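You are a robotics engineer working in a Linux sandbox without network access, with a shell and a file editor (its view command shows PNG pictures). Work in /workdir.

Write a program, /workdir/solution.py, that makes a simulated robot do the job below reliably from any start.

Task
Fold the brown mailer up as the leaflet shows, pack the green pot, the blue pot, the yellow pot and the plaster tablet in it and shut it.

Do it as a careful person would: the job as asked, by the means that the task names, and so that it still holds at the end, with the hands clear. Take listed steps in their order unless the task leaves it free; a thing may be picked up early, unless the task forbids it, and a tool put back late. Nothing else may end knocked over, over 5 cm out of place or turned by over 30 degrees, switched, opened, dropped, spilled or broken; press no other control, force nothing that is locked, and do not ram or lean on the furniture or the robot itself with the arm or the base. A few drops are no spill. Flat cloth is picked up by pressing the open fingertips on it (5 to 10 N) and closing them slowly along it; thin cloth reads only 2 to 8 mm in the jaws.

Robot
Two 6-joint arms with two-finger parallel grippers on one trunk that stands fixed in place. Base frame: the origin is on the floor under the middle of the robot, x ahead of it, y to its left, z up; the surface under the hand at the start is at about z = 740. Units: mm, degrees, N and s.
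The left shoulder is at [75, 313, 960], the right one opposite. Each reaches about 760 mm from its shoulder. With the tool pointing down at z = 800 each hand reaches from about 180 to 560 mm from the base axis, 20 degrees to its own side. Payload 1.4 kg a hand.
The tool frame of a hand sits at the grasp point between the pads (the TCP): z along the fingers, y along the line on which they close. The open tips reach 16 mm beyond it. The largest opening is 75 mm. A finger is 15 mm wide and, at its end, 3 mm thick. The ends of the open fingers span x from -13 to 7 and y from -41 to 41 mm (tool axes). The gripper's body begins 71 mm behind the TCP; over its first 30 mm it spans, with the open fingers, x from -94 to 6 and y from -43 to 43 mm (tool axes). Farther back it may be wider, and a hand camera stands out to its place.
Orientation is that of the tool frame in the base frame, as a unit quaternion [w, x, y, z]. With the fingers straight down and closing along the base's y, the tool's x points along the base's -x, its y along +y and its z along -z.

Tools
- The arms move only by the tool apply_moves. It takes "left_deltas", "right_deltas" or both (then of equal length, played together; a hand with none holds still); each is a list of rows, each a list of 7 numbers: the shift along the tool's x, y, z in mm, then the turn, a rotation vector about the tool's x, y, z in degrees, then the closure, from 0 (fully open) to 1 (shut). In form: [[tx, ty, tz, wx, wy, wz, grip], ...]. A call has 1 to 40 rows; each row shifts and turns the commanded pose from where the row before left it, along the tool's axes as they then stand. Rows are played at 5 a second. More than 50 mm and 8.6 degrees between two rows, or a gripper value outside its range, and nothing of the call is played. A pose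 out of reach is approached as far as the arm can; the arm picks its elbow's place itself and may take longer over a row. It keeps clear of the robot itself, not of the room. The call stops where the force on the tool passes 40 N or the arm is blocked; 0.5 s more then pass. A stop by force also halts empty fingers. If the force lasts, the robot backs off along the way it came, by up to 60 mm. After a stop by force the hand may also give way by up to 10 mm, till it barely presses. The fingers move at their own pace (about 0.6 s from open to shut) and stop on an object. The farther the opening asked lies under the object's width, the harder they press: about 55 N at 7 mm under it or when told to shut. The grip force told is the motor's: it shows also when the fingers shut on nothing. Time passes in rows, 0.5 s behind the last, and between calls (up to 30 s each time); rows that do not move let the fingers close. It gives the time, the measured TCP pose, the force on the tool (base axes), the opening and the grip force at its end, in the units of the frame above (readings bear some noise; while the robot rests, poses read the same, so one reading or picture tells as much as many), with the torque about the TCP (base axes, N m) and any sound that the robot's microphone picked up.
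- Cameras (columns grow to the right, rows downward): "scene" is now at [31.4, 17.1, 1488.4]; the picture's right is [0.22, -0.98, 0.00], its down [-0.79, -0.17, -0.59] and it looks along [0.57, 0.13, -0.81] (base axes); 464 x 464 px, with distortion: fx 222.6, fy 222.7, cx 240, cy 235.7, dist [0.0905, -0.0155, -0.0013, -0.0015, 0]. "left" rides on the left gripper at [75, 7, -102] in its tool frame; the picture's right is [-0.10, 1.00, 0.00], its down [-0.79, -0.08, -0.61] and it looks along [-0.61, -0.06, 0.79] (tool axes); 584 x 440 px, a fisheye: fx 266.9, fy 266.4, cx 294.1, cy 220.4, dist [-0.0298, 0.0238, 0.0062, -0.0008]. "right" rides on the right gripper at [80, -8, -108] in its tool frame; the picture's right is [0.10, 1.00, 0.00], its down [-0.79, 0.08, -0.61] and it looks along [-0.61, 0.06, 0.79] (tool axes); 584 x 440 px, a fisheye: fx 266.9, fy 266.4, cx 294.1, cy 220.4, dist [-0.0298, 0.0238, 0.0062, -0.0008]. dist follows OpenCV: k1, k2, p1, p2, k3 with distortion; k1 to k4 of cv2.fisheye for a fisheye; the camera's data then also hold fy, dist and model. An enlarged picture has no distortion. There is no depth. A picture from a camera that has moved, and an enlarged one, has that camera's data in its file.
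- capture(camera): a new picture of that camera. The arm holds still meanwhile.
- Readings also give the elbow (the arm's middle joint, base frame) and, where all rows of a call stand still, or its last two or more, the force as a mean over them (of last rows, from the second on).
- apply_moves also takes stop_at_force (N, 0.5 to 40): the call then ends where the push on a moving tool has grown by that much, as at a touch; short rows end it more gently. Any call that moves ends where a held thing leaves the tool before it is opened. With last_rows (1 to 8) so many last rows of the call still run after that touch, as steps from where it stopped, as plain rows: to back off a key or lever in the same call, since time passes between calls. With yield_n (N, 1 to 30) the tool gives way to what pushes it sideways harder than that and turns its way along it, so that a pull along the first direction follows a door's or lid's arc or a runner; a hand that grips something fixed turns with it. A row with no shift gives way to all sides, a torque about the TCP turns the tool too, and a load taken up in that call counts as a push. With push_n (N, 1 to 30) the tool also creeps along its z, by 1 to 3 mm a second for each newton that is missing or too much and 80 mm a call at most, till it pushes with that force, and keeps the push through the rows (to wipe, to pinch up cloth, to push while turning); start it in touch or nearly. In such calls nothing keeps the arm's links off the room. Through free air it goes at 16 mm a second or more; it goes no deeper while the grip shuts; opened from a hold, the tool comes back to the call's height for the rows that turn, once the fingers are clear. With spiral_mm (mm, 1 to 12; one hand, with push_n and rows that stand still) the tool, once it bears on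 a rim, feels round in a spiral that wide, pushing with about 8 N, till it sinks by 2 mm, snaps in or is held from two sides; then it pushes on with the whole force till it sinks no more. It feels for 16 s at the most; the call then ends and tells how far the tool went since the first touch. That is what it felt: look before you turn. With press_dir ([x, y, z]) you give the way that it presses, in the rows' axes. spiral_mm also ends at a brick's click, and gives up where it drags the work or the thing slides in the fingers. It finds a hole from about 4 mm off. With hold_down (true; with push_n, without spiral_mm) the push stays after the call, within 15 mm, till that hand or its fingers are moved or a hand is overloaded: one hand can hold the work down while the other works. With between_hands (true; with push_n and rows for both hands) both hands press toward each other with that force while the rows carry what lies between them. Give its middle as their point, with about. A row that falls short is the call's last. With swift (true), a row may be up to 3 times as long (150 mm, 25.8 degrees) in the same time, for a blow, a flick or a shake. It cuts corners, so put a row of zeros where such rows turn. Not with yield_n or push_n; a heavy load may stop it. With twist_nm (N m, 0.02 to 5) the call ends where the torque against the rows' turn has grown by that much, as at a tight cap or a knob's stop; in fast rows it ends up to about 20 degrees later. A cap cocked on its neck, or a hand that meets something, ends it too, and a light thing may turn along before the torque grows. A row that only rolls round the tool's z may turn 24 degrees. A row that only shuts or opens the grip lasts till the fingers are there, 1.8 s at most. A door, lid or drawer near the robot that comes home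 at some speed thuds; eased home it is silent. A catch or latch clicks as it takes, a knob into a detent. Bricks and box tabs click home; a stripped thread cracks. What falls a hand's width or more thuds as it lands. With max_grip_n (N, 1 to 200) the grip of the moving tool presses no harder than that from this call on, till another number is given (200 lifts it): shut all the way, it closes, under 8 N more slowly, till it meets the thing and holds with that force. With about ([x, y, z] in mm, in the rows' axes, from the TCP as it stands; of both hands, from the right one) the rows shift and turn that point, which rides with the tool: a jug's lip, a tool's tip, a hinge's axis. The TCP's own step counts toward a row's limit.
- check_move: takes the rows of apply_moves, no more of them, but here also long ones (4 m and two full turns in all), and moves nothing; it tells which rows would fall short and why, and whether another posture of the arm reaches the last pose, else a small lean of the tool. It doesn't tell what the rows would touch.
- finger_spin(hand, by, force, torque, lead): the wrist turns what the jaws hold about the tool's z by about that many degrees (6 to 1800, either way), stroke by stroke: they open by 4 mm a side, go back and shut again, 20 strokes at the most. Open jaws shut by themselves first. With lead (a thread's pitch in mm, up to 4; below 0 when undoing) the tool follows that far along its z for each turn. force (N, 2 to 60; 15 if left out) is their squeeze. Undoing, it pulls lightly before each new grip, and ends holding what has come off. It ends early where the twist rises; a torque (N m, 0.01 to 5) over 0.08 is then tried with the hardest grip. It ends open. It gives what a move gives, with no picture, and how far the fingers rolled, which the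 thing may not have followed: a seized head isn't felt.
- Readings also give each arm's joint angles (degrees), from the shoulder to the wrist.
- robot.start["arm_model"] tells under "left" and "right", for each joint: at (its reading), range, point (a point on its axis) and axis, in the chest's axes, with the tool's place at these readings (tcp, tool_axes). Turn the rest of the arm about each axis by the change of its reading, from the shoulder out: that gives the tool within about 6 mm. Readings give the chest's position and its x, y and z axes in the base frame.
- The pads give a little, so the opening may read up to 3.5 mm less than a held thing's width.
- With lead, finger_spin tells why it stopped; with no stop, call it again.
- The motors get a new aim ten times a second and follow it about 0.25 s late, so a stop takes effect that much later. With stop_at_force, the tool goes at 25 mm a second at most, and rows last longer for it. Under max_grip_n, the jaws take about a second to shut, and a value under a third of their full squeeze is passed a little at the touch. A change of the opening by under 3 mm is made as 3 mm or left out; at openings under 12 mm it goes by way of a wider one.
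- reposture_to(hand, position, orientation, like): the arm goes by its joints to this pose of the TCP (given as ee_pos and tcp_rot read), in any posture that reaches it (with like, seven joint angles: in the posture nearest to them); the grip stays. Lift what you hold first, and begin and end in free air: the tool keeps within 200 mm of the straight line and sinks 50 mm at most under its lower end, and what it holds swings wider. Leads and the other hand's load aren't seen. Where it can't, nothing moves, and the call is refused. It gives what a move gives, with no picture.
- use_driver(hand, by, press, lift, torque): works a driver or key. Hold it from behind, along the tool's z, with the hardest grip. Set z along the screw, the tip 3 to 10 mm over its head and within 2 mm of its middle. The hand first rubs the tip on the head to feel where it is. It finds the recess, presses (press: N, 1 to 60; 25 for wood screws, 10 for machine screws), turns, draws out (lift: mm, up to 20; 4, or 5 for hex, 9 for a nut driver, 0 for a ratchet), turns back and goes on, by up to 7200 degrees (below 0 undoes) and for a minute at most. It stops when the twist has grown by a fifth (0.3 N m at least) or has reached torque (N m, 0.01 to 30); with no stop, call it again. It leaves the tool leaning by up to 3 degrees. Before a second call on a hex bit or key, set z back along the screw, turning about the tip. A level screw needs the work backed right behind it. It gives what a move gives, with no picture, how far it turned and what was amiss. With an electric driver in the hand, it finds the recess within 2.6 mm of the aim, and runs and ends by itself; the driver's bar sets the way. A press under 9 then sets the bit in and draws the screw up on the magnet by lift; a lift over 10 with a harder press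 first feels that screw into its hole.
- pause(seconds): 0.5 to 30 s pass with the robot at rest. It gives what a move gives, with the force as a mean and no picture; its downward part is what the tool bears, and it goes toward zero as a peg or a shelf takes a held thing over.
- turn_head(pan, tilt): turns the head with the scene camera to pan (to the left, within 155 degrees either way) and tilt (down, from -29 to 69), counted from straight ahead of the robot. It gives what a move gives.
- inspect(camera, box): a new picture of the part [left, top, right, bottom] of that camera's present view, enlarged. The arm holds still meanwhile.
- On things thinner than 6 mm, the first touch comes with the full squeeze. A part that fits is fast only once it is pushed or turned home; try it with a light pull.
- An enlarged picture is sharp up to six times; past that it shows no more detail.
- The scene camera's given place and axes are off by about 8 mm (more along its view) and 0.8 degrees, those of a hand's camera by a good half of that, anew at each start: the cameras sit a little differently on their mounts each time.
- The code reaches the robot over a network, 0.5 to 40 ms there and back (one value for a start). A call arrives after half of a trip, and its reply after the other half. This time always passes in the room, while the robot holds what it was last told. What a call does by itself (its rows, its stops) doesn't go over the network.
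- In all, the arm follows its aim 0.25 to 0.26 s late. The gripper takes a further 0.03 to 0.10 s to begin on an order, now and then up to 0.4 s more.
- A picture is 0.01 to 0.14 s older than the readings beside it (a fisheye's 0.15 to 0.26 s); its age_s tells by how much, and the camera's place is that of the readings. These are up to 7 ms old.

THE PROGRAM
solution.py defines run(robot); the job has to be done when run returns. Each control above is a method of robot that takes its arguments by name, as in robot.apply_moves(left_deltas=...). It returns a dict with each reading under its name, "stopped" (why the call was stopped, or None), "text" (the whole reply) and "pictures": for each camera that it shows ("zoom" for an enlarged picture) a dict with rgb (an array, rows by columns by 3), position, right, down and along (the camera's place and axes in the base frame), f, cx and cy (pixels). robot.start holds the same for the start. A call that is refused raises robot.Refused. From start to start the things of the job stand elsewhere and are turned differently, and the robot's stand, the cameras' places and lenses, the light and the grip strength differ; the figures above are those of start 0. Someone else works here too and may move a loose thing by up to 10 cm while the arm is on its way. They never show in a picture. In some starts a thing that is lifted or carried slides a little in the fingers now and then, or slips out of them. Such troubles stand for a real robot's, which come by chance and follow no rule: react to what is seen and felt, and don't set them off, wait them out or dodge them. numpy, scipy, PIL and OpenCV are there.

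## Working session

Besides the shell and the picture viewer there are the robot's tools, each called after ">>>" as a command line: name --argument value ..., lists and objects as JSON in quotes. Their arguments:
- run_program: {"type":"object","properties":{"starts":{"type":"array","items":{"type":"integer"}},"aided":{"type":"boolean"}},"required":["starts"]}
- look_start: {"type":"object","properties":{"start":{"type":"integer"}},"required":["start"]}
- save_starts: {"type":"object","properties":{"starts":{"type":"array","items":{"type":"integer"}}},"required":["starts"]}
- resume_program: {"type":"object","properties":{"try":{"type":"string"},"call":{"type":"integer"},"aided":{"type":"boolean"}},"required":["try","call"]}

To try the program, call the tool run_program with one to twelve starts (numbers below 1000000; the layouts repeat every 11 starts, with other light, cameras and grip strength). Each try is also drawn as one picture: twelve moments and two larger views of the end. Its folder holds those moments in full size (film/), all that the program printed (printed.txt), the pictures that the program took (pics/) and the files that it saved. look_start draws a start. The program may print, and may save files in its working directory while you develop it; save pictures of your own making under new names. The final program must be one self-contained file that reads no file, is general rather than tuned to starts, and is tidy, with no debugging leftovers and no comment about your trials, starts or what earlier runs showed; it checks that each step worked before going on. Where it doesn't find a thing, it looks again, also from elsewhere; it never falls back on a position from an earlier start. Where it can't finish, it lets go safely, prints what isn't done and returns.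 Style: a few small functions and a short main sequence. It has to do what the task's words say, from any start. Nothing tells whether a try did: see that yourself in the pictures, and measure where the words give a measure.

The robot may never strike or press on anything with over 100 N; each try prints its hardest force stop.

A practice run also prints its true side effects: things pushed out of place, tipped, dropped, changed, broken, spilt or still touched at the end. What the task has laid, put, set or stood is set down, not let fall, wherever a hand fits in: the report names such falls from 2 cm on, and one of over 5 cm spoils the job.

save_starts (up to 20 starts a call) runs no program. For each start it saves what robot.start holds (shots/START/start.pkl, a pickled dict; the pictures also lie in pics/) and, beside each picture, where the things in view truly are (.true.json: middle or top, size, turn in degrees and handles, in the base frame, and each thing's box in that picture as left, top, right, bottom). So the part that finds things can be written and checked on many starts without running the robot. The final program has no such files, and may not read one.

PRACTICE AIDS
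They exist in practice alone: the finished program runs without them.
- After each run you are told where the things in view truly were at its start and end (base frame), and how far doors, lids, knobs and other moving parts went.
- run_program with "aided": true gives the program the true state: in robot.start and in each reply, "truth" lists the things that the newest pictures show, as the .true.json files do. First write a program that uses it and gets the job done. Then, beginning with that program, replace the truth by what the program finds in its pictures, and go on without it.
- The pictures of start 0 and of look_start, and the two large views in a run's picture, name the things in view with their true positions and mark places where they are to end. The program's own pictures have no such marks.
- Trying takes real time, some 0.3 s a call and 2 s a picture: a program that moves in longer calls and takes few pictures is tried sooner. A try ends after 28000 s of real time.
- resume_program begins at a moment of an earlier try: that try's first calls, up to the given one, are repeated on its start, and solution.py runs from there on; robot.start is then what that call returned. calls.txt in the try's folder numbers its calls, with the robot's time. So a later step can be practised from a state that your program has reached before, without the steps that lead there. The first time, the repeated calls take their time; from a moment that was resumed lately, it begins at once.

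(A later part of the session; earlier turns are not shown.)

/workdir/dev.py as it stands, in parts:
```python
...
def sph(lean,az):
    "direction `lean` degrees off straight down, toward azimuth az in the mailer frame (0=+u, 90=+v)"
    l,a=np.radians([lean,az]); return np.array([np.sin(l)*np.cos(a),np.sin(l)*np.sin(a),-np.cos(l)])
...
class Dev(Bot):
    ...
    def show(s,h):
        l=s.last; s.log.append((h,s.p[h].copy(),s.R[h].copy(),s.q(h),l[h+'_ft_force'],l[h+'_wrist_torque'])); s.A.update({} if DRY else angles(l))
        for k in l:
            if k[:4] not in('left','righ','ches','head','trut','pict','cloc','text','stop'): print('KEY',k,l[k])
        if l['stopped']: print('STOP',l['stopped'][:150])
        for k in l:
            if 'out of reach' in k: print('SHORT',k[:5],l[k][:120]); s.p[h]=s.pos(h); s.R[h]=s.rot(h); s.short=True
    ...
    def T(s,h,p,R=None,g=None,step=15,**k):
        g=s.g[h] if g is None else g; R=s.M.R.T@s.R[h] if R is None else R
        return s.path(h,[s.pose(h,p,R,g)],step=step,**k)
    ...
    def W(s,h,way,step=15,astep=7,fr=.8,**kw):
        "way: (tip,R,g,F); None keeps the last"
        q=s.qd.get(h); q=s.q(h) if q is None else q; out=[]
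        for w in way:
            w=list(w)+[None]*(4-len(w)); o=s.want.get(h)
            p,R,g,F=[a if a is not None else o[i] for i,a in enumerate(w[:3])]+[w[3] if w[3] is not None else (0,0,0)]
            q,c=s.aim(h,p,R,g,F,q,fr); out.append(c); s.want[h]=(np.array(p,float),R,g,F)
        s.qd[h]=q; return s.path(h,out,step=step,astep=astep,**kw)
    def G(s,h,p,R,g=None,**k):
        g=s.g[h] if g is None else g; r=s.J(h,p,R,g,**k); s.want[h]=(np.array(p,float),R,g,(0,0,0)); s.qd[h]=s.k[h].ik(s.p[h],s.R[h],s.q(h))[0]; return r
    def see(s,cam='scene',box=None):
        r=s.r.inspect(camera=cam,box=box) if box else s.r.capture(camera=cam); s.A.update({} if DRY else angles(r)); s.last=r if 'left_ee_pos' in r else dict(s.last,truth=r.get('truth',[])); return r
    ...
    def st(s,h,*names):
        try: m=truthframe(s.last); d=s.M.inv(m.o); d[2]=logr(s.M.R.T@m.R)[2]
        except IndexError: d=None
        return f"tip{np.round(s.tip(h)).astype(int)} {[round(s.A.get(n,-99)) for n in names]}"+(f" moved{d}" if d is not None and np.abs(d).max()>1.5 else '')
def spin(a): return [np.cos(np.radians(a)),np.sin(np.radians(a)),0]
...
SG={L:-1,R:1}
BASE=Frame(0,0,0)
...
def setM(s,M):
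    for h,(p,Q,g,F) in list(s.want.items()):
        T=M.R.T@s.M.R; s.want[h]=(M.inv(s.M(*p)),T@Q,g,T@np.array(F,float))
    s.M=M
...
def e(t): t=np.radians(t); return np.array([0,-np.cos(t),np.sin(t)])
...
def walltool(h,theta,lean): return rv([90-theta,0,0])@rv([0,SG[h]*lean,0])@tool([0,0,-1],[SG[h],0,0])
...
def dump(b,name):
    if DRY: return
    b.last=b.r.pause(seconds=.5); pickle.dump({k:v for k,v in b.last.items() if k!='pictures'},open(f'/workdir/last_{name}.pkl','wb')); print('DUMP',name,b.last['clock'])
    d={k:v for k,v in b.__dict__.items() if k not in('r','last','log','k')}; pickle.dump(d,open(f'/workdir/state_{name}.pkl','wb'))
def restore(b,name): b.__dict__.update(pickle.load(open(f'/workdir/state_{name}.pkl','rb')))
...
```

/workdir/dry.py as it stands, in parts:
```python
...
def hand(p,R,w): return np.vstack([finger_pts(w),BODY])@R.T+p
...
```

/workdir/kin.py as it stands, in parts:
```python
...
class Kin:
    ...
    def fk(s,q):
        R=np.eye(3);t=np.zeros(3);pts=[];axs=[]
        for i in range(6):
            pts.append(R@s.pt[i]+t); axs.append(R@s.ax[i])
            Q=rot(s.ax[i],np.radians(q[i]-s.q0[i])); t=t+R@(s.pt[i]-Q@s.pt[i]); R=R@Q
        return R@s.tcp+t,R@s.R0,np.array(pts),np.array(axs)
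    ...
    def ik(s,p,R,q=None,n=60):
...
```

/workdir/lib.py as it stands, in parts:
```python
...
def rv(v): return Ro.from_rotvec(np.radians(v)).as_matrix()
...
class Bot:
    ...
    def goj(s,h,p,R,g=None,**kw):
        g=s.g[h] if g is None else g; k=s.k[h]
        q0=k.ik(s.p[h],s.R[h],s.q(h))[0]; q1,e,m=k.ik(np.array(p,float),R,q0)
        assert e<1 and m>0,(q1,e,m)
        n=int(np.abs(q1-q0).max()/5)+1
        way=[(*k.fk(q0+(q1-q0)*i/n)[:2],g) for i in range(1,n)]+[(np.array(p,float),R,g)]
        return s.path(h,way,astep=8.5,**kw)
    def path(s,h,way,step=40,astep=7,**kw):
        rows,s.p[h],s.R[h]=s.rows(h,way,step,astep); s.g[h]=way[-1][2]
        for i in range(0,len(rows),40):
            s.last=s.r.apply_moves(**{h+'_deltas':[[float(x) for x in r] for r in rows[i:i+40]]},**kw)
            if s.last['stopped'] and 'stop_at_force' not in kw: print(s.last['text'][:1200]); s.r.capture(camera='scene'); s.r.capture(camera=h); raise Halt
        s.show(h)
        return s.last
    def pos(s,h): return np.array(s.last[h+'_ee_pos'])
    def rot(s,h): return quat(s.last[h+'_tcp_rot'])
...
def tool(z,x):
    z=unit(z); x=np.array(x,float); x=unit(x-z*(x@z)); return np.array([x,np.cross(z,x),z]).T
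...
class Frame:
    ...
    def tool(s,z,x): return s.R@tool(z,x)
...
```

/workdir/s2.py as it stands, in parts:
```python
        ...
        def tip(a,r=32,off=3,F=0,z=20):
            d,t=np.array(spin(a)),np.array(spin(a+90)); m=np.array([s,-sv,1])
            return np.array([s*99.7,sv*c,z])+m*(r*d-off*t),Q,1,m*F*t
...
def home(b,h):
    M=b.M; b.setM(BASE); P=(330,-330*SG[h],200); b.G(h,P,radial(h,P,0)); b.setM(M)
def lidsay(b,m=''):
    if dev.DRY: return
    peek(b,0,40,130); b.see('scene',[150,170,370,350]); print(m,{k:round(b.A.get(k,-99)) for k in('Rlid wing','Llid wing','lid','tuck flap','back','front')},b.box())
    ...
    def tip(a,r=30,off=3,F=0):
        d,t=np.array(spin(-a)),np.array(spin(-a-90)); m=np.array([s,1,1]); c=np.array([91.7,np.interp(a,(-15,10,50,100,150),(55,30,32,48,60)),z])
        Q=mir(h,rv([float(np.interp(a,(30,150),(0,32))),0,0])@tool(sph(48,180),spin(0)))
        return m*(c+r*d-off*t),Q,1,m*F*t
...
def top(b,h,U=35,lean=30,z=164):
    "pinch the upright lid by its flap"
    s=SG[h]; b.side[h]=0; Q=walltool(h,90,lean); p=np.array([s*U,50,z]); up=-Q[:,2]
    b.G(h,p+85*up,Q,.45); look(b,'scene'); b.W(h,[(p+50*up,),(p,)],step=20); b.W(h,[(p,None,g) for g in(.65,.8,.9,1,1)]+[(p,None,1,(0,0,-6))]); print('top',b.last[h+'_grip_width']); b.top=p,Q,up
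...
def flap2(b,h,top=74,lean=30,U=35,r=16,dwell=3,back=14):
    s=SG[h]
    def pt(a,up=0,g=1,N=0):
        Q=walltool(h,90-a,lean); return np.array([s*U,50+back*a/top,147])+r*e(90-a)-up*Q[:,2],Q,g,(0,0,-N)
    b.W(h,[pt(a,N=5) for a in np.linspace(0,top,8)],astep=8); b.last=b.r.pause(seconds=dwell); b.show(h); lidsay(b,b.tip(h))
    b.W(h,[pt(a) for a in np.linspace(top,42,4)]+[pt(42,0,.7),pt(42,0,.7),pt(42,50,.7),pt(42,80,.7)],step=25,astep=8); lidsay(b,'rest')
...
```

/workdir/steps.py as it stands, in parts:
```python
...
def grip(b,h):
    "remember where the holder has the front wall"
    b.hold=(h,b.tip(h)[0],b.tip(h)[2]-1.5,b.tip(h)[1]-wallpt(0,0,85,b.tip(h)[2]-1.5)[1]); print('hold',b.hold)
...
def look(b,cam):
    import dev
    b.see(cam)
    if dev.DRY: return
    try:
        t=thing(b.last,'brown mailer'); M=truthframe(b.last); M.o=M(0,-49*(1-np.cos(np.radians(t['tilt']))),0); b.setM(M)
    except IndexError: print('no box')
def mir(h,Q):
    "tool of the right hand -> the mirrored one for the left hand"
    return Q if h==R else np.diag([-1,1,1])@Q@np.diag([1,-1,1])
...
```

>>> resume_program --try "064_start0" --call 294 --aided true

```text
start 0: the program ran to its end; ended at 538 s after 78 calls; force stops 0; side effects: none; picture: runs/065_start0/film.png
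truly, at the start (base frame, mm): brown mailer middle [416.0, 61.0, 741.0], turned -94.0 degrees; green pot middle [593.0, 257.0, 754.0], turned 108.0 degrees; brown mailer inside top [420.0, 60.0, 743.0], turned -94.0 degrees; blue pot middle [528.0, 335.0, 754.0], turned 101.0 degrees; yellow pot middle [586.0, -125.0, 754.0], turned 15.0 degrees; plaster tablet middle [559.0, -211.0, 750.0], turned -95.0 degrees; tall blue weir middle [500.0, -400.0, 784.0], turned -90.0 degrees; middle yellow weir middle [500.0, -440.0, 779.0], turned -90.0 degrees; trap lid middle [388.0, -595.0, 753.0], turned -90.0 degrees; low green weir middle [500.0, -360.0, 774.0], turned -90.0 degrees; trap tank middle [570.0, -609.0, 792.0], turned -90.0 degrees; brown mailer left inner wall middle [428.0, 246.0, 741.0], turned to 0.0 degrees (shut 90.0, open 0.0); brown mailer right inner wall middle [404.0, -125.0, 741.0], turned to 0.0 degrees (shut 90.0, open 0.0); brown mailer left wall top middle [426.0, 218.0, 741.0], turned to 0.0 degrees (shut 90.0, open 0.0); plate middle [680.0, 690.0, 831.0], turned 90.0 degrees; brown mailer left front ear middle [351.0, 186.0, 741.0], turned to -0.0 degrees (shut 90.0, open 0.0)
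truly, at the end (base frame, mm): brown mailer middle [421.0, 2.0, 741.0], turned -85.0 degrees; green pot middle [420.0, 67.0, 757.0], turned 42.0 degrees; brown mailer inside top [425.0, 2.0, 743.0], turned -85.0 degrees; blue pot middle [425.0, 23.0, 757.0], turned 18.0 degrees; yellow pot middle [420.0, -17.0, 757.0], turned 78.0 degrees; plaster tablet middle [426.0, -57.0, 753.0], turned -2.0 degrees; brown mailer tuck flap middle [371.0, -3.0, 850.0], turned to 34.0 degrees (shut 90.0, open 0.0); brown mailer lid middle [431.0, 3.0, 821.0], turned to 52.1 degrees (shut 90.0, open 0.0); brown mailer right lid wing middle [428.0, -88.0, 807.0], turned to 96.7 degrees (shut 90.0, open 0.0); brown mailer front wall middle [372.0, -3.0, 767.0], turned to 90.4 degrees (shut 90.0, open 0.0); brown mailer right wall top middle [431.0, -98.0, 793.0], turned to 80.6 degrees (shut 90.0, open 0.0); brown mailer left lid wing middle [411.0, 92.0, 807.0], turned to 93.5 degrees (shut 90.0, open 0.0); brown mailer left wall top middle [411.0, 102.0, 793.0], turned to 82.6 degrees (shut 90.0, open 0.0); brown mailer right front ear middle [403.0, -100.0, 765.0], turned to 89.4 degrees (shut 90.0, open 0.0); brown mailer right inner wall middle [430.0, -94.0, 769.0], turned to 98.4 degrees (shut 90.0, open 0.0); brown mailer back wall middle [469.0, 7.0, 767.0], turned to 91.3 degrees (shut 90.0, open 0.0)
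truly, parts that move: brown mailer left inner wall turns from 90 (shut) to 0 (open) degrees: 0 at the start, 0 to 96.5 on the way, 96.5 at the end; brown mailer right inner wall turns from 90 (shut) to 0 (open) degrees: 0 at the start, 0 to 98.5 on the way, 98.4 at the end; brown mailer left wall top turns from 90 (shut) to 0 (open) degrees: 0 at the start, 0 to 82.6 on the way, 82.6 at the end; brown mailer left front ear turns from 90 (shut) to 0 (open) degrees: -0 at the start, -0 to -0 on the way, -0 at the end; brown mailer left lid wing turns from 90 (shut) to 0 (open) degrees: 0.7 at the start, 0.7 to 161.7 on the way, 93.5 at the end; brown mailer left outer wall turns from 90 (shut) to 0 (open) degrees: 89.5 at the start, 89.5 to 89.5 on the way, 89.5 at the end; brown mailer tuck flap turns from 90 (shut) to 0 (open) degrees: 1.3 at the start, 0.3 to 70.5 on the way, 34 at the end; brown mailer front wall turns from 90 (shut) to 0 (open) degrees: 89.2 at the start, 89.2 to 90.4 on the way, 90.4 at the end
top 2.2
[-108.4   22.4   96.7] {'Rlid wing': 97, 'Llid wing': 60, 'lid': -1, 'tuck flap': 0, 'back': 90, 'front': 90}  box[ 1 -2  1] yaw-86.0 tilt0
[-73.2  32.1 101.4] {'Rlid wing': 97, 'Llid wing': 146, 'lid': -1, 'tuck flap': 1, 'back': 90, 'front': 90}  box[ 1 -2  1] yaw-86.0 tilt0
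(array([-71.6,  39.5,  96.9]), 10.3, 2.0) {'Rlid wing': 97, 'Llid wing': 162, 'lid': -1, 'tuck flap': 1, 'back': 90, 'front': 90}  box[ 0 -1  1] yaw-86.0 tilt0
rest {'Rlid wing': 97, 'Llid wing': 94, 'lid': -1, 'tuck flap': 1, 'back': 90, 'front': 90}  box[ 0 -1  1] yaw-86.0 tilt0
DUMP wings 498.1
[ 28.   38.8 154.7] {'Rlid wing': 97, 'Llid wing': 94, 'lid': 4, 'tuck flap': 70, 'back': 90, 'front': 90}  box[-8 14  1] yaw-84.0 tilt0
rest {'Rlid wing': 97, 'Llid wing': 94, 'lid': 1, 'tuck flap': 39, 'back': 90, 'front': 90}  box[-6 13  1] yaw-84.0 tilt0
DUMP flap 510.2
(array([ -0.3,  25.5, 155.8]), array([  0. ,  22.1, 156.4]), 35.0) {'Rlid wing': 97, 'Llid wing': 94, 'lid': 9, 'tuck flap': 42, 'back': 92, 'front': 90}  box[0 0 1] yaw-84.0 tilt0
(array([ -0.1,  27.5, 148.6]), array([  0. ,   9.1, 129.2]), 28.9) {'Rlid wing': 97, 'Llid wing': 94, 'lid': 10, 'tuck flap': 39, 'back': 92, 'front': 90}  box[ 0 -2  1] yaw-85.0 tilt0
(array([ -1.4,  12.2, 145.6]), array([  0. , -19.5, 105.4]), 31.8) {'Rlid wing': 97, 'Llid wing': 94, 'lid': 19, 'tuck flap': 39, 'back': 92, 'front': 90}  box[ 0 -2  1] yaw-85.0 tilt0
(array([  0.1, -48.4,  66.7]), array([  0. , -35.4,  71.7]), 38.9) {'Rlid wing': 97, 'Llid wing': 94, 'lid': 85, 'tuck flap': 39, 'back': 92, 'front': 90}  box[ 0 -2  1] yaw-85.0 tilt0
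(array([ -1. , -50.7,  63.6]), array([  0. , -37.4,  56.8]), 42.0) {'Rlid wing': 97, 'Llid wing': 94, 'lid': 87, 'tuck flap': 31, 'back': 91, 'front': 90}  box[ 0 -1  1] yaw-85.0 tilt0
[ 0.5 -6.2 67. ] {'Rlid wing': 97, 'Llid wing': 94, 'lid': 79, 'tuck flap': 34, 'back': 92, 'front': 90}  box[0 0 1] yaw-85.0 tilt0
[ 0.7 -8.7 57.8] {'Rlid wing': 97, 'Llid wing': 94, 'lid': 86, 'tuck flap': 33, 'back': 92, 'front': 90}  box[0 0 1] yaw-85.0 tilt0
end {'Rlid wing': 97, 'Llid wing': 94, 'lid': 52, 'tuck flap': 34, 'back': 91, 'front': 90}  box[0 0 1] yaw-85.0 tilt0
DUMP shut 538.1
```

```bash
cd /workdir
cat >> s2.py <<'EOF'
def wing3(b,h,z=100,w=45,dwell=3,spinz=8):
    s=SG[h]; Q=mir(h,rv([0,0,spinz])@tool(sph(33,180),spin(180))); b.side[h]=-np.sign(Q[1,1])
    pt=lambda u,v,w=w,F=(0,0,0),dz=0:((s*u,v,z+dz),Q,1-w/75,np.array(F)*[s,1,1])
    b.G(h,*pt(190,75,dz=70)[:3]); look(b,'scene'); b.W(h,[pt(150,72,dz=20),pt(118,70)],step=20)
    b.W(h,[pt(118,42,F=(0,-2.5,0)),pt(116,29,F=(-1,-2.5,0)),pt(108,21,F=(-2.5,-1.5,0)),pt(96,19,F=(-3,0,0)),pt(82,22,F=(-3,1,0)),pt(73,28,F=(-2,2,0))],step=10)
    b.W(h,[pt(72,30,26),pt(71,35,17),pt(71,40,10),pt(71,41,7),pt(71,41,7,(0,0,-4))],step=10); b.last=b.r.pause(seconds=dwell); b.show(h); lidsay(b,(b.tip(h),b.last[h+'_grip_width'],b.last[h+'_finger_force']))
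def unwing(b,h,z=100):
    s=SG[h]; Q=b.want[h][1]; pt=lambda u,v,w=45,dz=0:((s*u,v,z+dz),Q,1-w/75)
    b.W(h,[pt(72,36,18),pt(74,30,30),pt(80,22,40),pt(105,18),pt(140,18,dz=20),pt(210,10,dz=50)],step=20); lidsay(b,'rest')
def vtool(b,h,U=35,lean=28):
    QQ=lambda f:walltool(h,90-f,lean); d=lambda a:e(90-a); H=np.array([SG[h]*U,48.5,52.7])
    def pt(al,th,f,r=30,extra=2,Fn=0,Fz=0):
        C=H+94*d(al); p=C+r*d(al+th)-2.5*d(al+th+90); j=np.array([0,np.cos(np.radians(f)),np.sin(np.radians(f))]); n=-d(al+90)
        w=((C+1.5*n-p)@n)/(j@n)+extra
        return p,QQ(f),1-w/75,Fn*d(al+th+90)+[0,0,-Fz]
    return pt,(lambda al,f,w,N=0,up=0:(H+[0,0,up]+60*d(al)-2*d(al+90),QQ(f),1-w/75,(0,0,-N))),-np.sign(QQ(0)[1,1])
def vgrip(b,h):
    s=SG[h]; pt,bk,front=vtool(b,h); b.side[h]=front
    p,Q,g,_=pt(0,10,0,33,36); b.G(h,p+[s*25,0,40],Q,g); look(b,"scene"); b.W(h,[pt(0,10,0,33,36),pt(0,30,0,33,24)],step=15)
    for seg in([pt(0,50,0,33,16,1.5),pt(0,70,0,32,10,4.5),pt(0,90,0,31,8,5.3)],[pt(0,106,0,30,6,5.3),pt(0,120,0,30,3,5.3)]):
        b.W(h,seg,step=10); b.see(h); lidsay(b,(b.tip(h),seg[-1][0],b.last[h+'_grip_width']))
def shut(b,h):
    pt,bk,front=vtool(b,h)
    for seg in([pt(10,120,0,Fn=4.5),pt(22,120,0,Fn=3,Fz=1),pt(35,120,5,Fn=1.5,Fz=2)],[pt(50,120,12,Fz=3),pt(60,120,18,Fz=3)],[pt(70,120,22,Fz=3)]):
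        b.W(h,seg,step=10); b.see(h); lidsay(b,(b.tip(h),seg[-1][0],b.last[h+'_grip_width']))
    b.side[h]=-front
    b.W(h,[bk(71,12,40,2),bk(73,0,55,2),bk(78,0,70,3)],step=10); lidsay(b,b.tip(h))
    b.W(h,[bk(85,0,70,4),bk(92,0,70,6),bk(93,0,70,9)],step=6); b.last=b.r.pause(seconds=5); b.show(h); lidsay(b,b.tip(h))
    b.W(h,[bk(90,0,70),bk(90,0,70,up=30),bk(90,0,70,up=100)],step=15); lidsay(b,'end')
EOF
cat > solution.py <<'EOF'
import sys,os; sys.path.insert(0,'/workdir')
from s2 import *
import dev
def run(robot):
    b=Dev(robot); restore(b,'wingR')
    top(b,R,45); wing3(b,L,dwell=1); flap2(b,R,U=45,back=3); dump(b,'flap'); vgrip(b,R); unwing(b,L); dump(b,'vgrip'); shut(b,R); dump(b,'shut')
EOF
python3 dry.py wingR
```

```text
cmd calls 31 time 55

phys calls 31 time 51
```

>>> resume_program --try "064_start0" --call 294 --aided true

```text
start 0: the program ran to its end; ended at 538 s after 70 calls; force stops 0; side effects: none; picture: runs/066_start0/film.png
truly, at the start (base frame, mm): brown mailer middle [416.0, 61.0, 741.0], turned -94.0 degrees; green pot middle [593.0, 257.0, 754.0], turned 108.0 degrees; brown mailer inside top [420.0, 60.0, 743.0], turned -94.0 degrees; blue pot middle [528.0, 335.0, 754.0], turned 101.0 degrees; yellow pot middle [586.0, -125.0, 754.0], turned 15.0 degrees; plaster tablet middle [559.0, -211.0, 750.0], turned -95.0 degrees; tall blue weir middle [500.0, -400.0, 784.0], turned -90.0 degrees; middle yellow weir middle [500.0, -440.0, 779.0], turned -90.0 degrees; trap lid middle [388.0, -595.0, 753.0], turned -90.0 degrees; low green weir middle [500.0, -360.0, 774.0], turned -90.0 degrees; trap tank middle [570.0, -609.0, 792.0], turned -90.0 degrees; brown mailer left inner wall middle [428.0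, 246.0, 741.0], turned to 0.0 degrees (shut 90.0, open 0.0); brown mailer right inner wall middle [404.0, -125.0, 741.0], turned to 0.0 degrees (shut 90.0, open 0.0); brown mailer left wall top middle [426.0, 218.0, 741.0], turned to 0.0 degrees (shut 90.0, open 0.0); plate middle [680.0, 690.0, 831.0], turned 90.0 degrees; brown mailer left front ear middle [351.0, 186.0, 741.0], turned to -0.0 degrees (shut 90.0, open 0.0)
truly, at the end (base frame, mm): brown mailer middle [358.0, -8.0, 741.0], turned -85.0 degrees; green pot middle [359.0, 57.0, 757.0], turned 39.0 degrees; brown mailer inside top [362.0, -8.0, 743.0], turned -85.0 degrees; blue pot middle [366.0, 12.0, 757.0], turned 18.0 degrees; yellow pot middle [361.0, -29.0, 757.0], turned 76.0 degrees; plaster tablet middle [367.0, -71.0, 753.0], turned 0.0 degrees; brown mailer tuck flap middle [366.0, -8.0, 888.0], turned to 70.4 degrees (shut 90.0, open 0.0); brown mailer right lid wing middle [387.0, -96.0, 836.0], turned to 96.7 degrees (shut 90.0, open 0.0); brown mailer lid middle [397.0, -5.0, 839.0], turned to 10.9 degrees (shut 90.0, open 0.0); brown mailer right wall top middle [366.0, -108.0, 793.0], turned to 80.6 degrees (shut 90.0, open 0.0); brown mailer right inner wall middle [366.0, -104.0, 769.0], turned to 98.5 degrees (shut 90.0, open 0.0); brown mailer right outer wall middle [367.0, -111.0, 767.0], turned to 89.5 degrees (shut 90.0, open 0.0); brown mailer back wall middle [406.0, -4.0, 767.0], turned to 90.5 degrees (shut 90.0, open 0.0); brown mailer left lid wing middle [372.0, 82.0, 836.0], turned to 101.9 degrees (shut 90.0, open 0.0); brown mailer front wall middle [309.0, -12.0, 767.0], turned to 89.6 degrees (shut 90.0, open 0.0); brown mailer left wall top middle [349.0, 92.0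, 793.0], turned to 82.7 degrees (shut 90.0, open 0.0)
truly, parts that move: brown mailer left inner wall turns from 90 (shut) to 0 (open) degrees: 0 at the start, 0 to 96.5 on the way, 96.5 at the end; brown mailer right inner wall turns from 90 (shut) to 0 (open) degrees: 0 at the start, 0 to 98.5 on the way, 98.5 at the end; brown mailer left wall top turns from 90 (shut) to 0 (open) degrees: 0 at the start, 0 to 82.7 on the way, 82.7 at the end; brown mailer left front ear turns from 90 (shut) to 0 (open) degrees: -0 at the start, -0 to 89.4 on the way, 89.4 at the end; brown mailer right lid wing turns from 90 (shut) to 0 (open) degrees: 96.8 at the start, 96.7 to 96.8 on the way, 96.7 at the end; brown mailer right wall top turns from 90 (shut) to 0 (open) degrees: 80.6 at the start, 80.6 to 80.6 on the way, 80.6 at the end; brown mailer left lid wing turns from 90 (shut) to 0 (open) degrees: 0.7 at the start, 0.7 to 171 on the way, 101.9 at the end; brown mailer right outer wall turns from 90 (shut) to 0 (open) degrees: 89.5 at the start, 89.5 to 89.5 on the way, 89.5 at the end
top 2.2
(array([-73.4,  40.5,  93.2]), 6.4, 2.3) {'Rlid wing': 97, 'Llid wing': 170, 'lid': -1, 'tuck flap': 0, 'back': 90, 'front': 90}  box[ 0 -2  1] yaw-86.0 tilt0
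[ 44.7  35.7 155.2] {'Rlid wing': 97, 'Llid wing': 170, 'lid': 1, 'tuck flap': 78, 'back': 90, 'front': 90}  box[0 0 5] yaw-85.0 tilt4
rest {'Rlid wing': 97, 'Llid wing': 170, 'lid': 0, 'tuck flap': 43, 'back': 90, 'front': 90}  box[-1  1  1] yaw-84.0 tilt0
DUMP flap 504.2
(array([ 34.6,  16.8, 153.5]), array([ 35. ,  17.5, 149.2]), 41.0) {'Rlid wing': 97, 'Llid wing': 170, 'lid': 3, 'tuck flap': 82, 'back': 90, 'front': 90}  box[-1  0  1] yaw-85.0 tilt0
(array([ 36.4,  23.9, 137.6]), array([ 35. ,  21.3, 133.9]), 32.4) {'Rlid wing': 97, 'Llid wing': 171, 'lid': 1, 'tuck flap': 121, 'back': 90, 'front': 90}  box[-1  0  1] yaw-85.0 tilt0
rest {'Rlid wing': 97, 'Llid wing': 134, 'lid': 1, 'tuck flap': 122, 'back': 90, 'front': 90}  box[-1  0  2] yaw-85.0 tilt0
DUMP vgrip 517.8
(array([ 33. ,  -7.9, 121.7]), array([ 35. , -20.4, 103.6]), 35.8) {'Rlid wing': 97, 'Llid wing': 125, 'lid': 14, 'tuck flap': 119, 'back': 91, 'front': 90}  box[-1  0  1] yaw-85.0 tilt0
(array([ 29.7, -15.9,  87.8]), array([ 35. , -35.4,  69.7]), 43.0) {'Rlid wing': 97, 'Llid wing': 102, 'lid': 18, 'tuck flap': 107, 'back': 92, 'front': 90}  box[-2 -7  1] yaw-83.0 tilt0
(array([ 35.3, -26. ,  64.8]), array([ 35. , -37.1,  54.9]), 44.0) {'Rlid wing': 97, 'Llid wing': 102, 'lid': 21, 'tuck flap': 90, 'back': 92, 'front': 90}  box[  0 -19   1] yaw-86.0 tilt0
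[31.7  6.9 81.5] {'Rlid wing': 97, 'Llid wing': 102, 'lid': 10, 'tuck flap': 83, 'back': 91, 'front': 90}  box[ -3 -37   1] yaw-80.0 tilt0
[31.6 10.4 77.4] {'Rlid wing': 97, 'Llid wing': 102, 'lid': 20, 'tuck flap': 83, 'back': 90, 'front': 90}  box[ -3 -36   7] yaw-80.0 tilt6
end {'Rlid wing': 97, 'Llid wing': 102, 'lid': 11, 'tuck flap': 70, 'back': 90, 'front': 90}  box[ -1 -52   1] yaw-85.0 tilt0
DUMP shut 538.1
```

```bash
cd /workdir
cat >> s2.py <<'EOF'
def shut(b,h):
    pt,bk,front=vtool(b,h)
    for seg in([pt(10,120,8,Fz=4),pt(22,120,17,Fz=4),pt(35,120,26,Fz=4)],[pt(48,120,35,Fz=4),pt(58,120,42,Fz=4)],[pt(68,120,47,Fz=4)]):
        b.W(h,seg,step=10); b.see(h); lidsay(b,(b.tip(h),seg[-1][0],b.last[h+'_grip_width']))
    b.side[h]=-front
    b.W(h,[bk(70,35,33,4),bk(73,20,38,4),bk(78,5,50,4)],step=10); lidsay(b,b.tip(h))
    b.W(h,[bk(85,0,65,5),bk(92,0,70,7),bk(93,0,70,10)],step=6); b.last=b.r.pause(seconds=5); b.show(h); lidsay(b,b.tip(h))
    b.W(h,[bk(90,0,70),bk(90,0,70,up=30),bk(90,0,70,up=100)],step=15); lidsay(b,'end'); b.r.pause(seconds=10); lidsay(b,'end')
EOF
sed -i 's/H+\[0,0,up\]+60\*d(al)-2\*d(al+90),QQ(f),1-w\/75,(0,0,-N))),-np/H+[0,0,up]+68*d(al)-2*d(al+90),QQ(f),1-w\/75,(0,0,-N))),-np/' s2.py
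cat > solution.py <<'EOF'
import sys,os; sys.path.insert(0,'/workdir')
from s2 import *
import dev
def run(robot):
    b=Dev(robot); restore(b,'vgrip'); shut(b,R); dump(b,'shut')
EOF
python3 dry.py vgrip; grep -n pause runs/066_start0/calls.txt | tail -5
```

```text
cmd calls 11 time 13

phys calls 11 time 11
309:309 499.2 s pause
317:317 504.2 s pause
335:335 517.8 s pause
356:356 534.0 s pause
364:364 538.1 s pause
```

>>> resume_program --try "066_start0" --call 335 --aided true

```text
start 0: the program ran to its end; ended at 549 s after 33 calls; force stops 0; side effects: none; picture: runs/067_start0/film.png
truly, at the start (base frame, mm): brown mailer middle [416.0, 61.0, 741.0], turned -94.0 degrees; green pot middle [593.0, 257.0, 754.0], turned 108.0 degrees; brown mailer inside top [420.0, 60.0, 743.0], turned -94.0 degrees; blue pot middle [528.0, 335.0, 754.0], turned 101.0 degrees; yellow pot middle [586.0, -125.0, 754.0], turned 15.0 degrees; plaster tablet middle [559.0, -211.0, 750.0], turned -95.0 degrees; tall blue weir middle [500.0, -400.0, 784.0], turned -90.0 degrees; middle yellow weir middle [500.0, -440.0, 779.0], turned -90.0 degrees; trap lid middle [388.0, -595.0, 753.0], turned -90.0 degrees; low green weir middle [500.0, -360.0, 774.0], turned -90.0 degrees; trap tank middle [570.0, -609.0, 792.0], turned -90.0 degrees; brown mailer left inner wall middle [428.0, 246.0, 741.0], turned to 0.0 degrees (shut 90.0, open 0.0); brown mailer right inner wall middle [404.0, -125.0, 741.0], turned to 0.0 degrees (shut 90.0, open 0.0); brown mailer left wall top middle [426.0, 218.0, 741.0], turned to 0.0 degrees (shut 90.0, open 0.0); plate middle [680.0, 690.0, 831.0], turned 90.0 degrees; brown mailer left front ear middle [351.0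, 186.0, 741.0], turned to -0.0 degrees (shut 90.0, open 0.0)
truly, at the end (base frame, mm): brown mailer middle [414.0, -3.0, 741.0], turned -83.0 degrees; green pot middle [409.0, 60.0, 757.0], turned 43.0 degrees; brown mailer inside top [418.0, -2.0, 743.0], turned -83.0 degrees; blue pot middle [416.0, 17.0, 757.0], turned 20.0 degrees; yellow pot middle [414.0, -23.0, 757.0], turned 80.0 degrees; plaster tablet middle [423.0, -64.0, 753.0], turned 2.0 degrees; brown mailer lid middle [415.0, -3.0, 790.0], turned to 91.3 degrees (shut 90.0, open 0.0); brown mailer right wall top middle [427.0, -102.0, 793.0], turned to 80.6 degrees (shut 90.0, open 0.0); brown mailer front wall middle [365.0, -9.0, 767.0], turned to 89.0 degrees (shut 90.0, open 0.0); brown mailer tuck flap middle [368.0, -9.0, 766.0], turned to 88.2 degrees (shut 90.0, open 0.0); brown mailer right lid wing middle [426.0, -92.0, 772.0], turned to 96.7 degrees (shut 90.0, open 0.0); brown mailer right front ear middle [399.0, -106.0, 766.0], turned to 89.4 degrees (shut 90.0, open 0.0); brown mailer right inner wall middle [426.0, -98.0, 769.0], turned to 98.5 degrees (shut 90.0, open 0.0); brown mailer left wall top middle [402.0, 97.0, 793.0], turned to 82.7 degrees (shut 90.0, open 0.0); brown mailer right outer wall middle [427.0, -106.0, 767.0], turned to 89.5 degrees (shut 90.0, open 0.0); brown mailer left outer wall middle [402.0, 100.0, 767.0], turned to 89.5 degrees (shut 90.0, open 0.0)
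truly, parts that move: brown mailer left inner wall turns from 90 (shut) to 0 (open) degrees: 0 at the start, 0 to 96.5 on the way, 96.4 at the end; brown mailer right inner wall turns from 90 (shut) to 0 (open) degrees: 0 at the start, 0 to 98.5 on the way, 98.5 at the end; brown mailer left wall top turns from 90 (shut) to 0 (open) degrees: 0 at the start, 0 to 82.7 on the way, 82.7 at the end; brown mailer left front ear turns from 90 (shut) to 0 (open) degrees: -0 at the start, -0 to 89.4 on the way, 89.4 at the end; brown mailer right lid wing turns from 90 (shut) to 0 (open) degrees: 96.8 at the start, 96.7 to 96.8 on the way, 96.7 at the end; brown mailer right wall top turns from 90 (shut) to 0 (open) degrees: 80.6 at the start, 80.6 to 80.6 on the way, 80.6 at the end; brown mailer left lid wing turns from 90 (shut) to 0 (open) degrees: 0.7 at the start, 0.7 to 171 on the way, 101.9 at the end; brown mailer right outer wall turns from 90 (shut) to 0 (open) degrees: 89.5 at the start, 89.5 to 89.5 on the way, 89.5 at the end
(array([ 33.7, -24.1, 107.7]), array([ 35. , -20.4, 103.6]), 32.8) {'Rlid wing': 97, 'Llid wing': 124, 'lid': 31, 'tuck flap': 119, 'back': 92, 'front': 90}  box[-1  0  1] yaw-84.0 tilt0
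(array([ 35.2, -44.7,  65.6]), array([ 35. , -34.8,  72.6]), 31.7) {'Rlid wing': 97, 'Llid wing': 102, 'lid': 67, 'tuck flap': 108, 'back': 92, 'front': 90}  box[-1  3  1] yaw-83.0 tilt0
(array([ 34.8, -41. ,  57.7]), array([ 35. , -37. ,  57.9]), 31.2) {'Rlid wing': 97, 'Llid wing': 102, 'lid': 72, 'tuck flap': 108, 'back': 91, 'front': 89}  box[-1  7  1] yaw-82.0 tilt0
[ 35.4 -13.3  70.9] {'Rlid wing': 97, 'Llid wing': 102, 'lid': 77, 'tuck flap': 100, 'back': 92, 'front': 89}  box[-1  7  1] yaw-82.0 tilt0
[ 36.5 -18.   52.4] {'Rlid wing': 97, 'Llid wing': 102, 'lid': 91, 'tuck flap': 88, 'back': 92, 'front': 89}  box[-1  4  1] yaw-83.0 tilt0
end {'Rlid wing': 97, 'Llid wing': 102, 'lid': 91, 'tuck flap': 88, 'back': 92, 'front': 89}  box[-1  4  1] yaw-83.0 tilt0
end {'Rlid wing': 97, 'Llid wing': 102, 'lid': 91, 'tuck flap': 88, 'back': 92, 'front': 89}  box[-1  4  1] yaw-83.0 tilt0
DUMP shut 549.0
```

View /workdir/runs/067_start0/film.png

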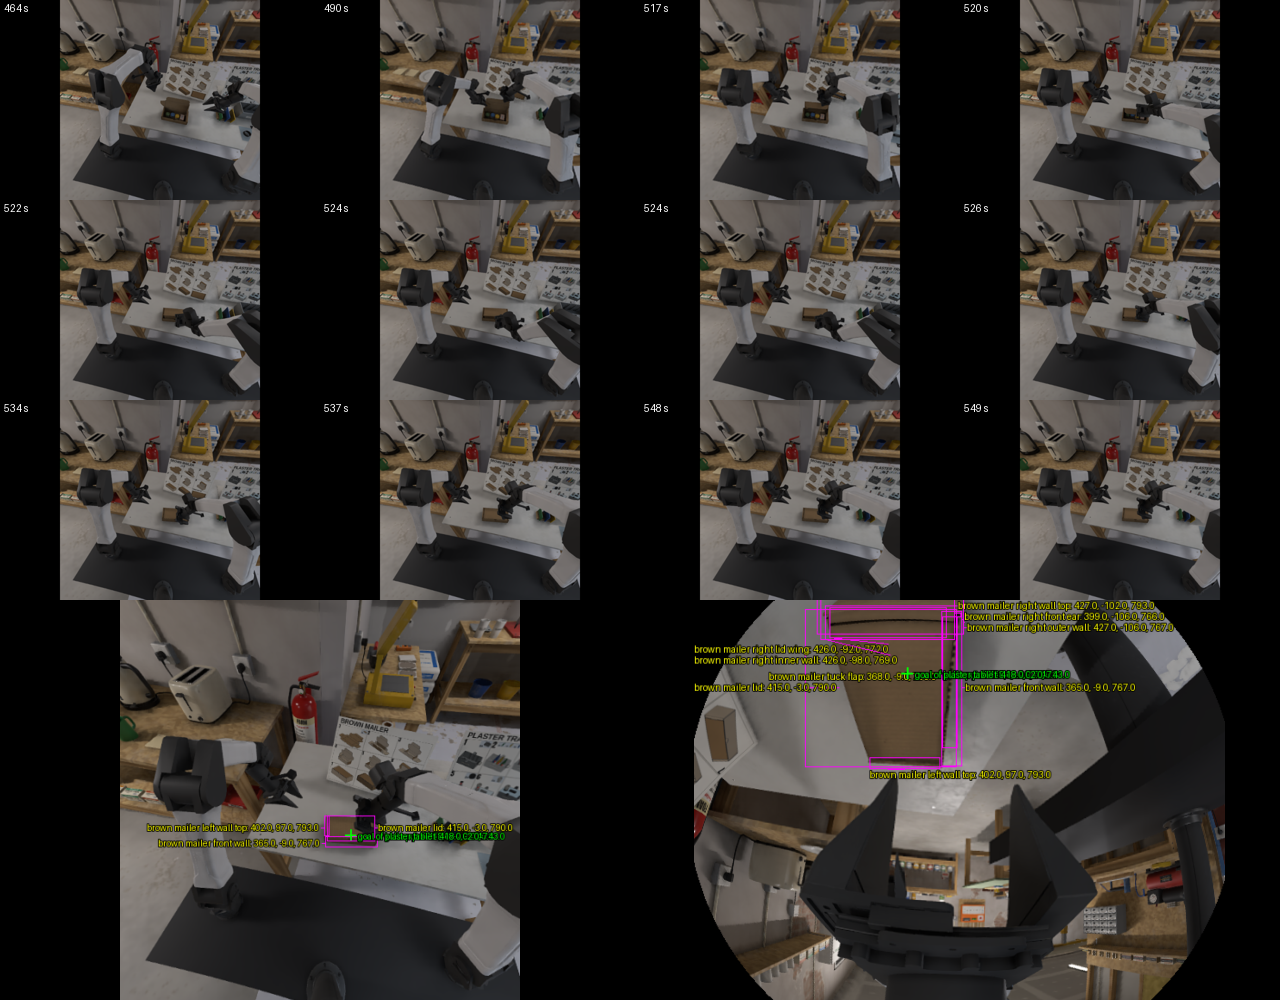

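```bash
cd /workdir; cat > solution.py <<'EOF'
import sys,os; sys.path.insert(0,'/workdir')
from s2 import *
import dev,time
from dry import hand
def run(robot):
    t0=time.time(); b=Dev(robot); M=b.M or Frame(420,60,-90); b.setM(BASE); rng=np.random.default_rng(1); out=[]; st=robot.start
    b.M=BASE; c=M(0,30,0)
    for h in(L,R):
        cam=st['pictures'][h]; Rt=b.rot(h); cp=Rt.T@(np.array(cam['position'])-b.pos(h)); ax=Rt.T@np.array(cam['along']); n=0
        while n<16:
            P=c+np.r_[rng.normal(0,35,2),0]; d=P[:2]-[60,-300*SG[h]]; az=np.degrees(np.arctan2(d[1],d[0]))
            Q=tool(sph(rng.uniform(0,50),az+rng.uniform(-80,80)),spin(az+180))@rv([0,0,rng.uniform(-105,105)])
            a=Q@ax
            if a[2]>-.6: continue
            p=P-a*rng.uniform(260,360)-Q@cp; H=hand(p,Q,75)
            if H[:,2].min()<830 or H[:,0].max()>560: continue
            q,e_,m=b.k[h].ik(p,Q,b.q(h))
            if e_>1 or m<6 or p[0]<230 or p[1]*SG[h]>130: continue
            q0=b.q(h)
            if min(hand(*b.k[h].fk(q0+(q-q0)*t)[:2],75)[:,2].min() for t in np.linspace(0,1,9))<815: continue
            b.goj(h,p,Q,0. if n%4 else .6); time.sleep(.3); r=robot.capture(camera=h); n+=1
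            out.append((h,{k:v for k,v in r.items() if k!='text'},q))
        home(b,h)
    r=robot.capture(camera='scene'); out.append(('scene',r,None))
    pickle.dump((st,out),open('calib.pkl','wb')); print('real',time.time()-t0, time.strftime('%X'))
EOF
python3 dry.py 0; python3 dry.py 1; python3 dry.py 8
```

```text
!! call 25 {'left plate': 0}
cmd calls 67 time 140
!! call 25 {'left plate': 0}
phys calls 67 time 140

cmd calls 67 time 123

phys calls 67 time 123
!! call 1 {'gap': (-8, 'w1', 'body', 7)}
!! call 3 {'gap': (-13, 'w1', 'w1', 8)}
!! call 9 {'gap': (-43, 'w1', 'body', 10)}
!! call 11 {'gap': (-35, 'w1', 'body', 0)}
!! call 15 {'gap': (-6, 'w1', 'body', 5)}
!! call 21 {'gap': (-33, 'w1', 'body', 26)}
!! call 23 {'gap': (-33, 'w1', 'body', 0)}
!! call 25 {'gap': (-32, 'w1', 'w1', 0)}
!! call 27 {'gap': (-28, 'w1', 'w1', 0)}
cmd calls 67 time 127
!! call 1 {'gap': (-20, 'w1', 'fin', 7)}
!! call 3 {'gap': (-20, 'w1', 'fin', 0)}
!! call 9 {'gap': (-56, 'w1', 'fin', 10)}
!! call 11 {'gap': (-46, 'w1', 'fin', 0)}
!! call 15 {'gap': (-17, 'w1', 'fin', 5)}
!! call 21 {'gap': (-33, 'w1', 'body', 26)}
!! call 23 {'gap': (-33, 'w1', 'body', 0)}
!! call 25 {'gap': (-32, 'w1', 'w1', 0)}
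!! call 27 {'gap': (-28, 'w1', 'w1', 0)}
phys calls 67 time 127
```

```bash
cd /workdir; sed -i 's/^    for h in(L,R):$/    home(b,R); home(b,L)\n    for h in(L,R):/' solution.py; python3 dry.py 8;  python3 dry.py 0; python3 dry.py 1
```

```text
cmd calls 69 time 81

phys calls 69 time 81

cmd calls 69 time 110

phys calls 69 time 110

cmd calls 69 time 112

phys calls 69 time 112
```

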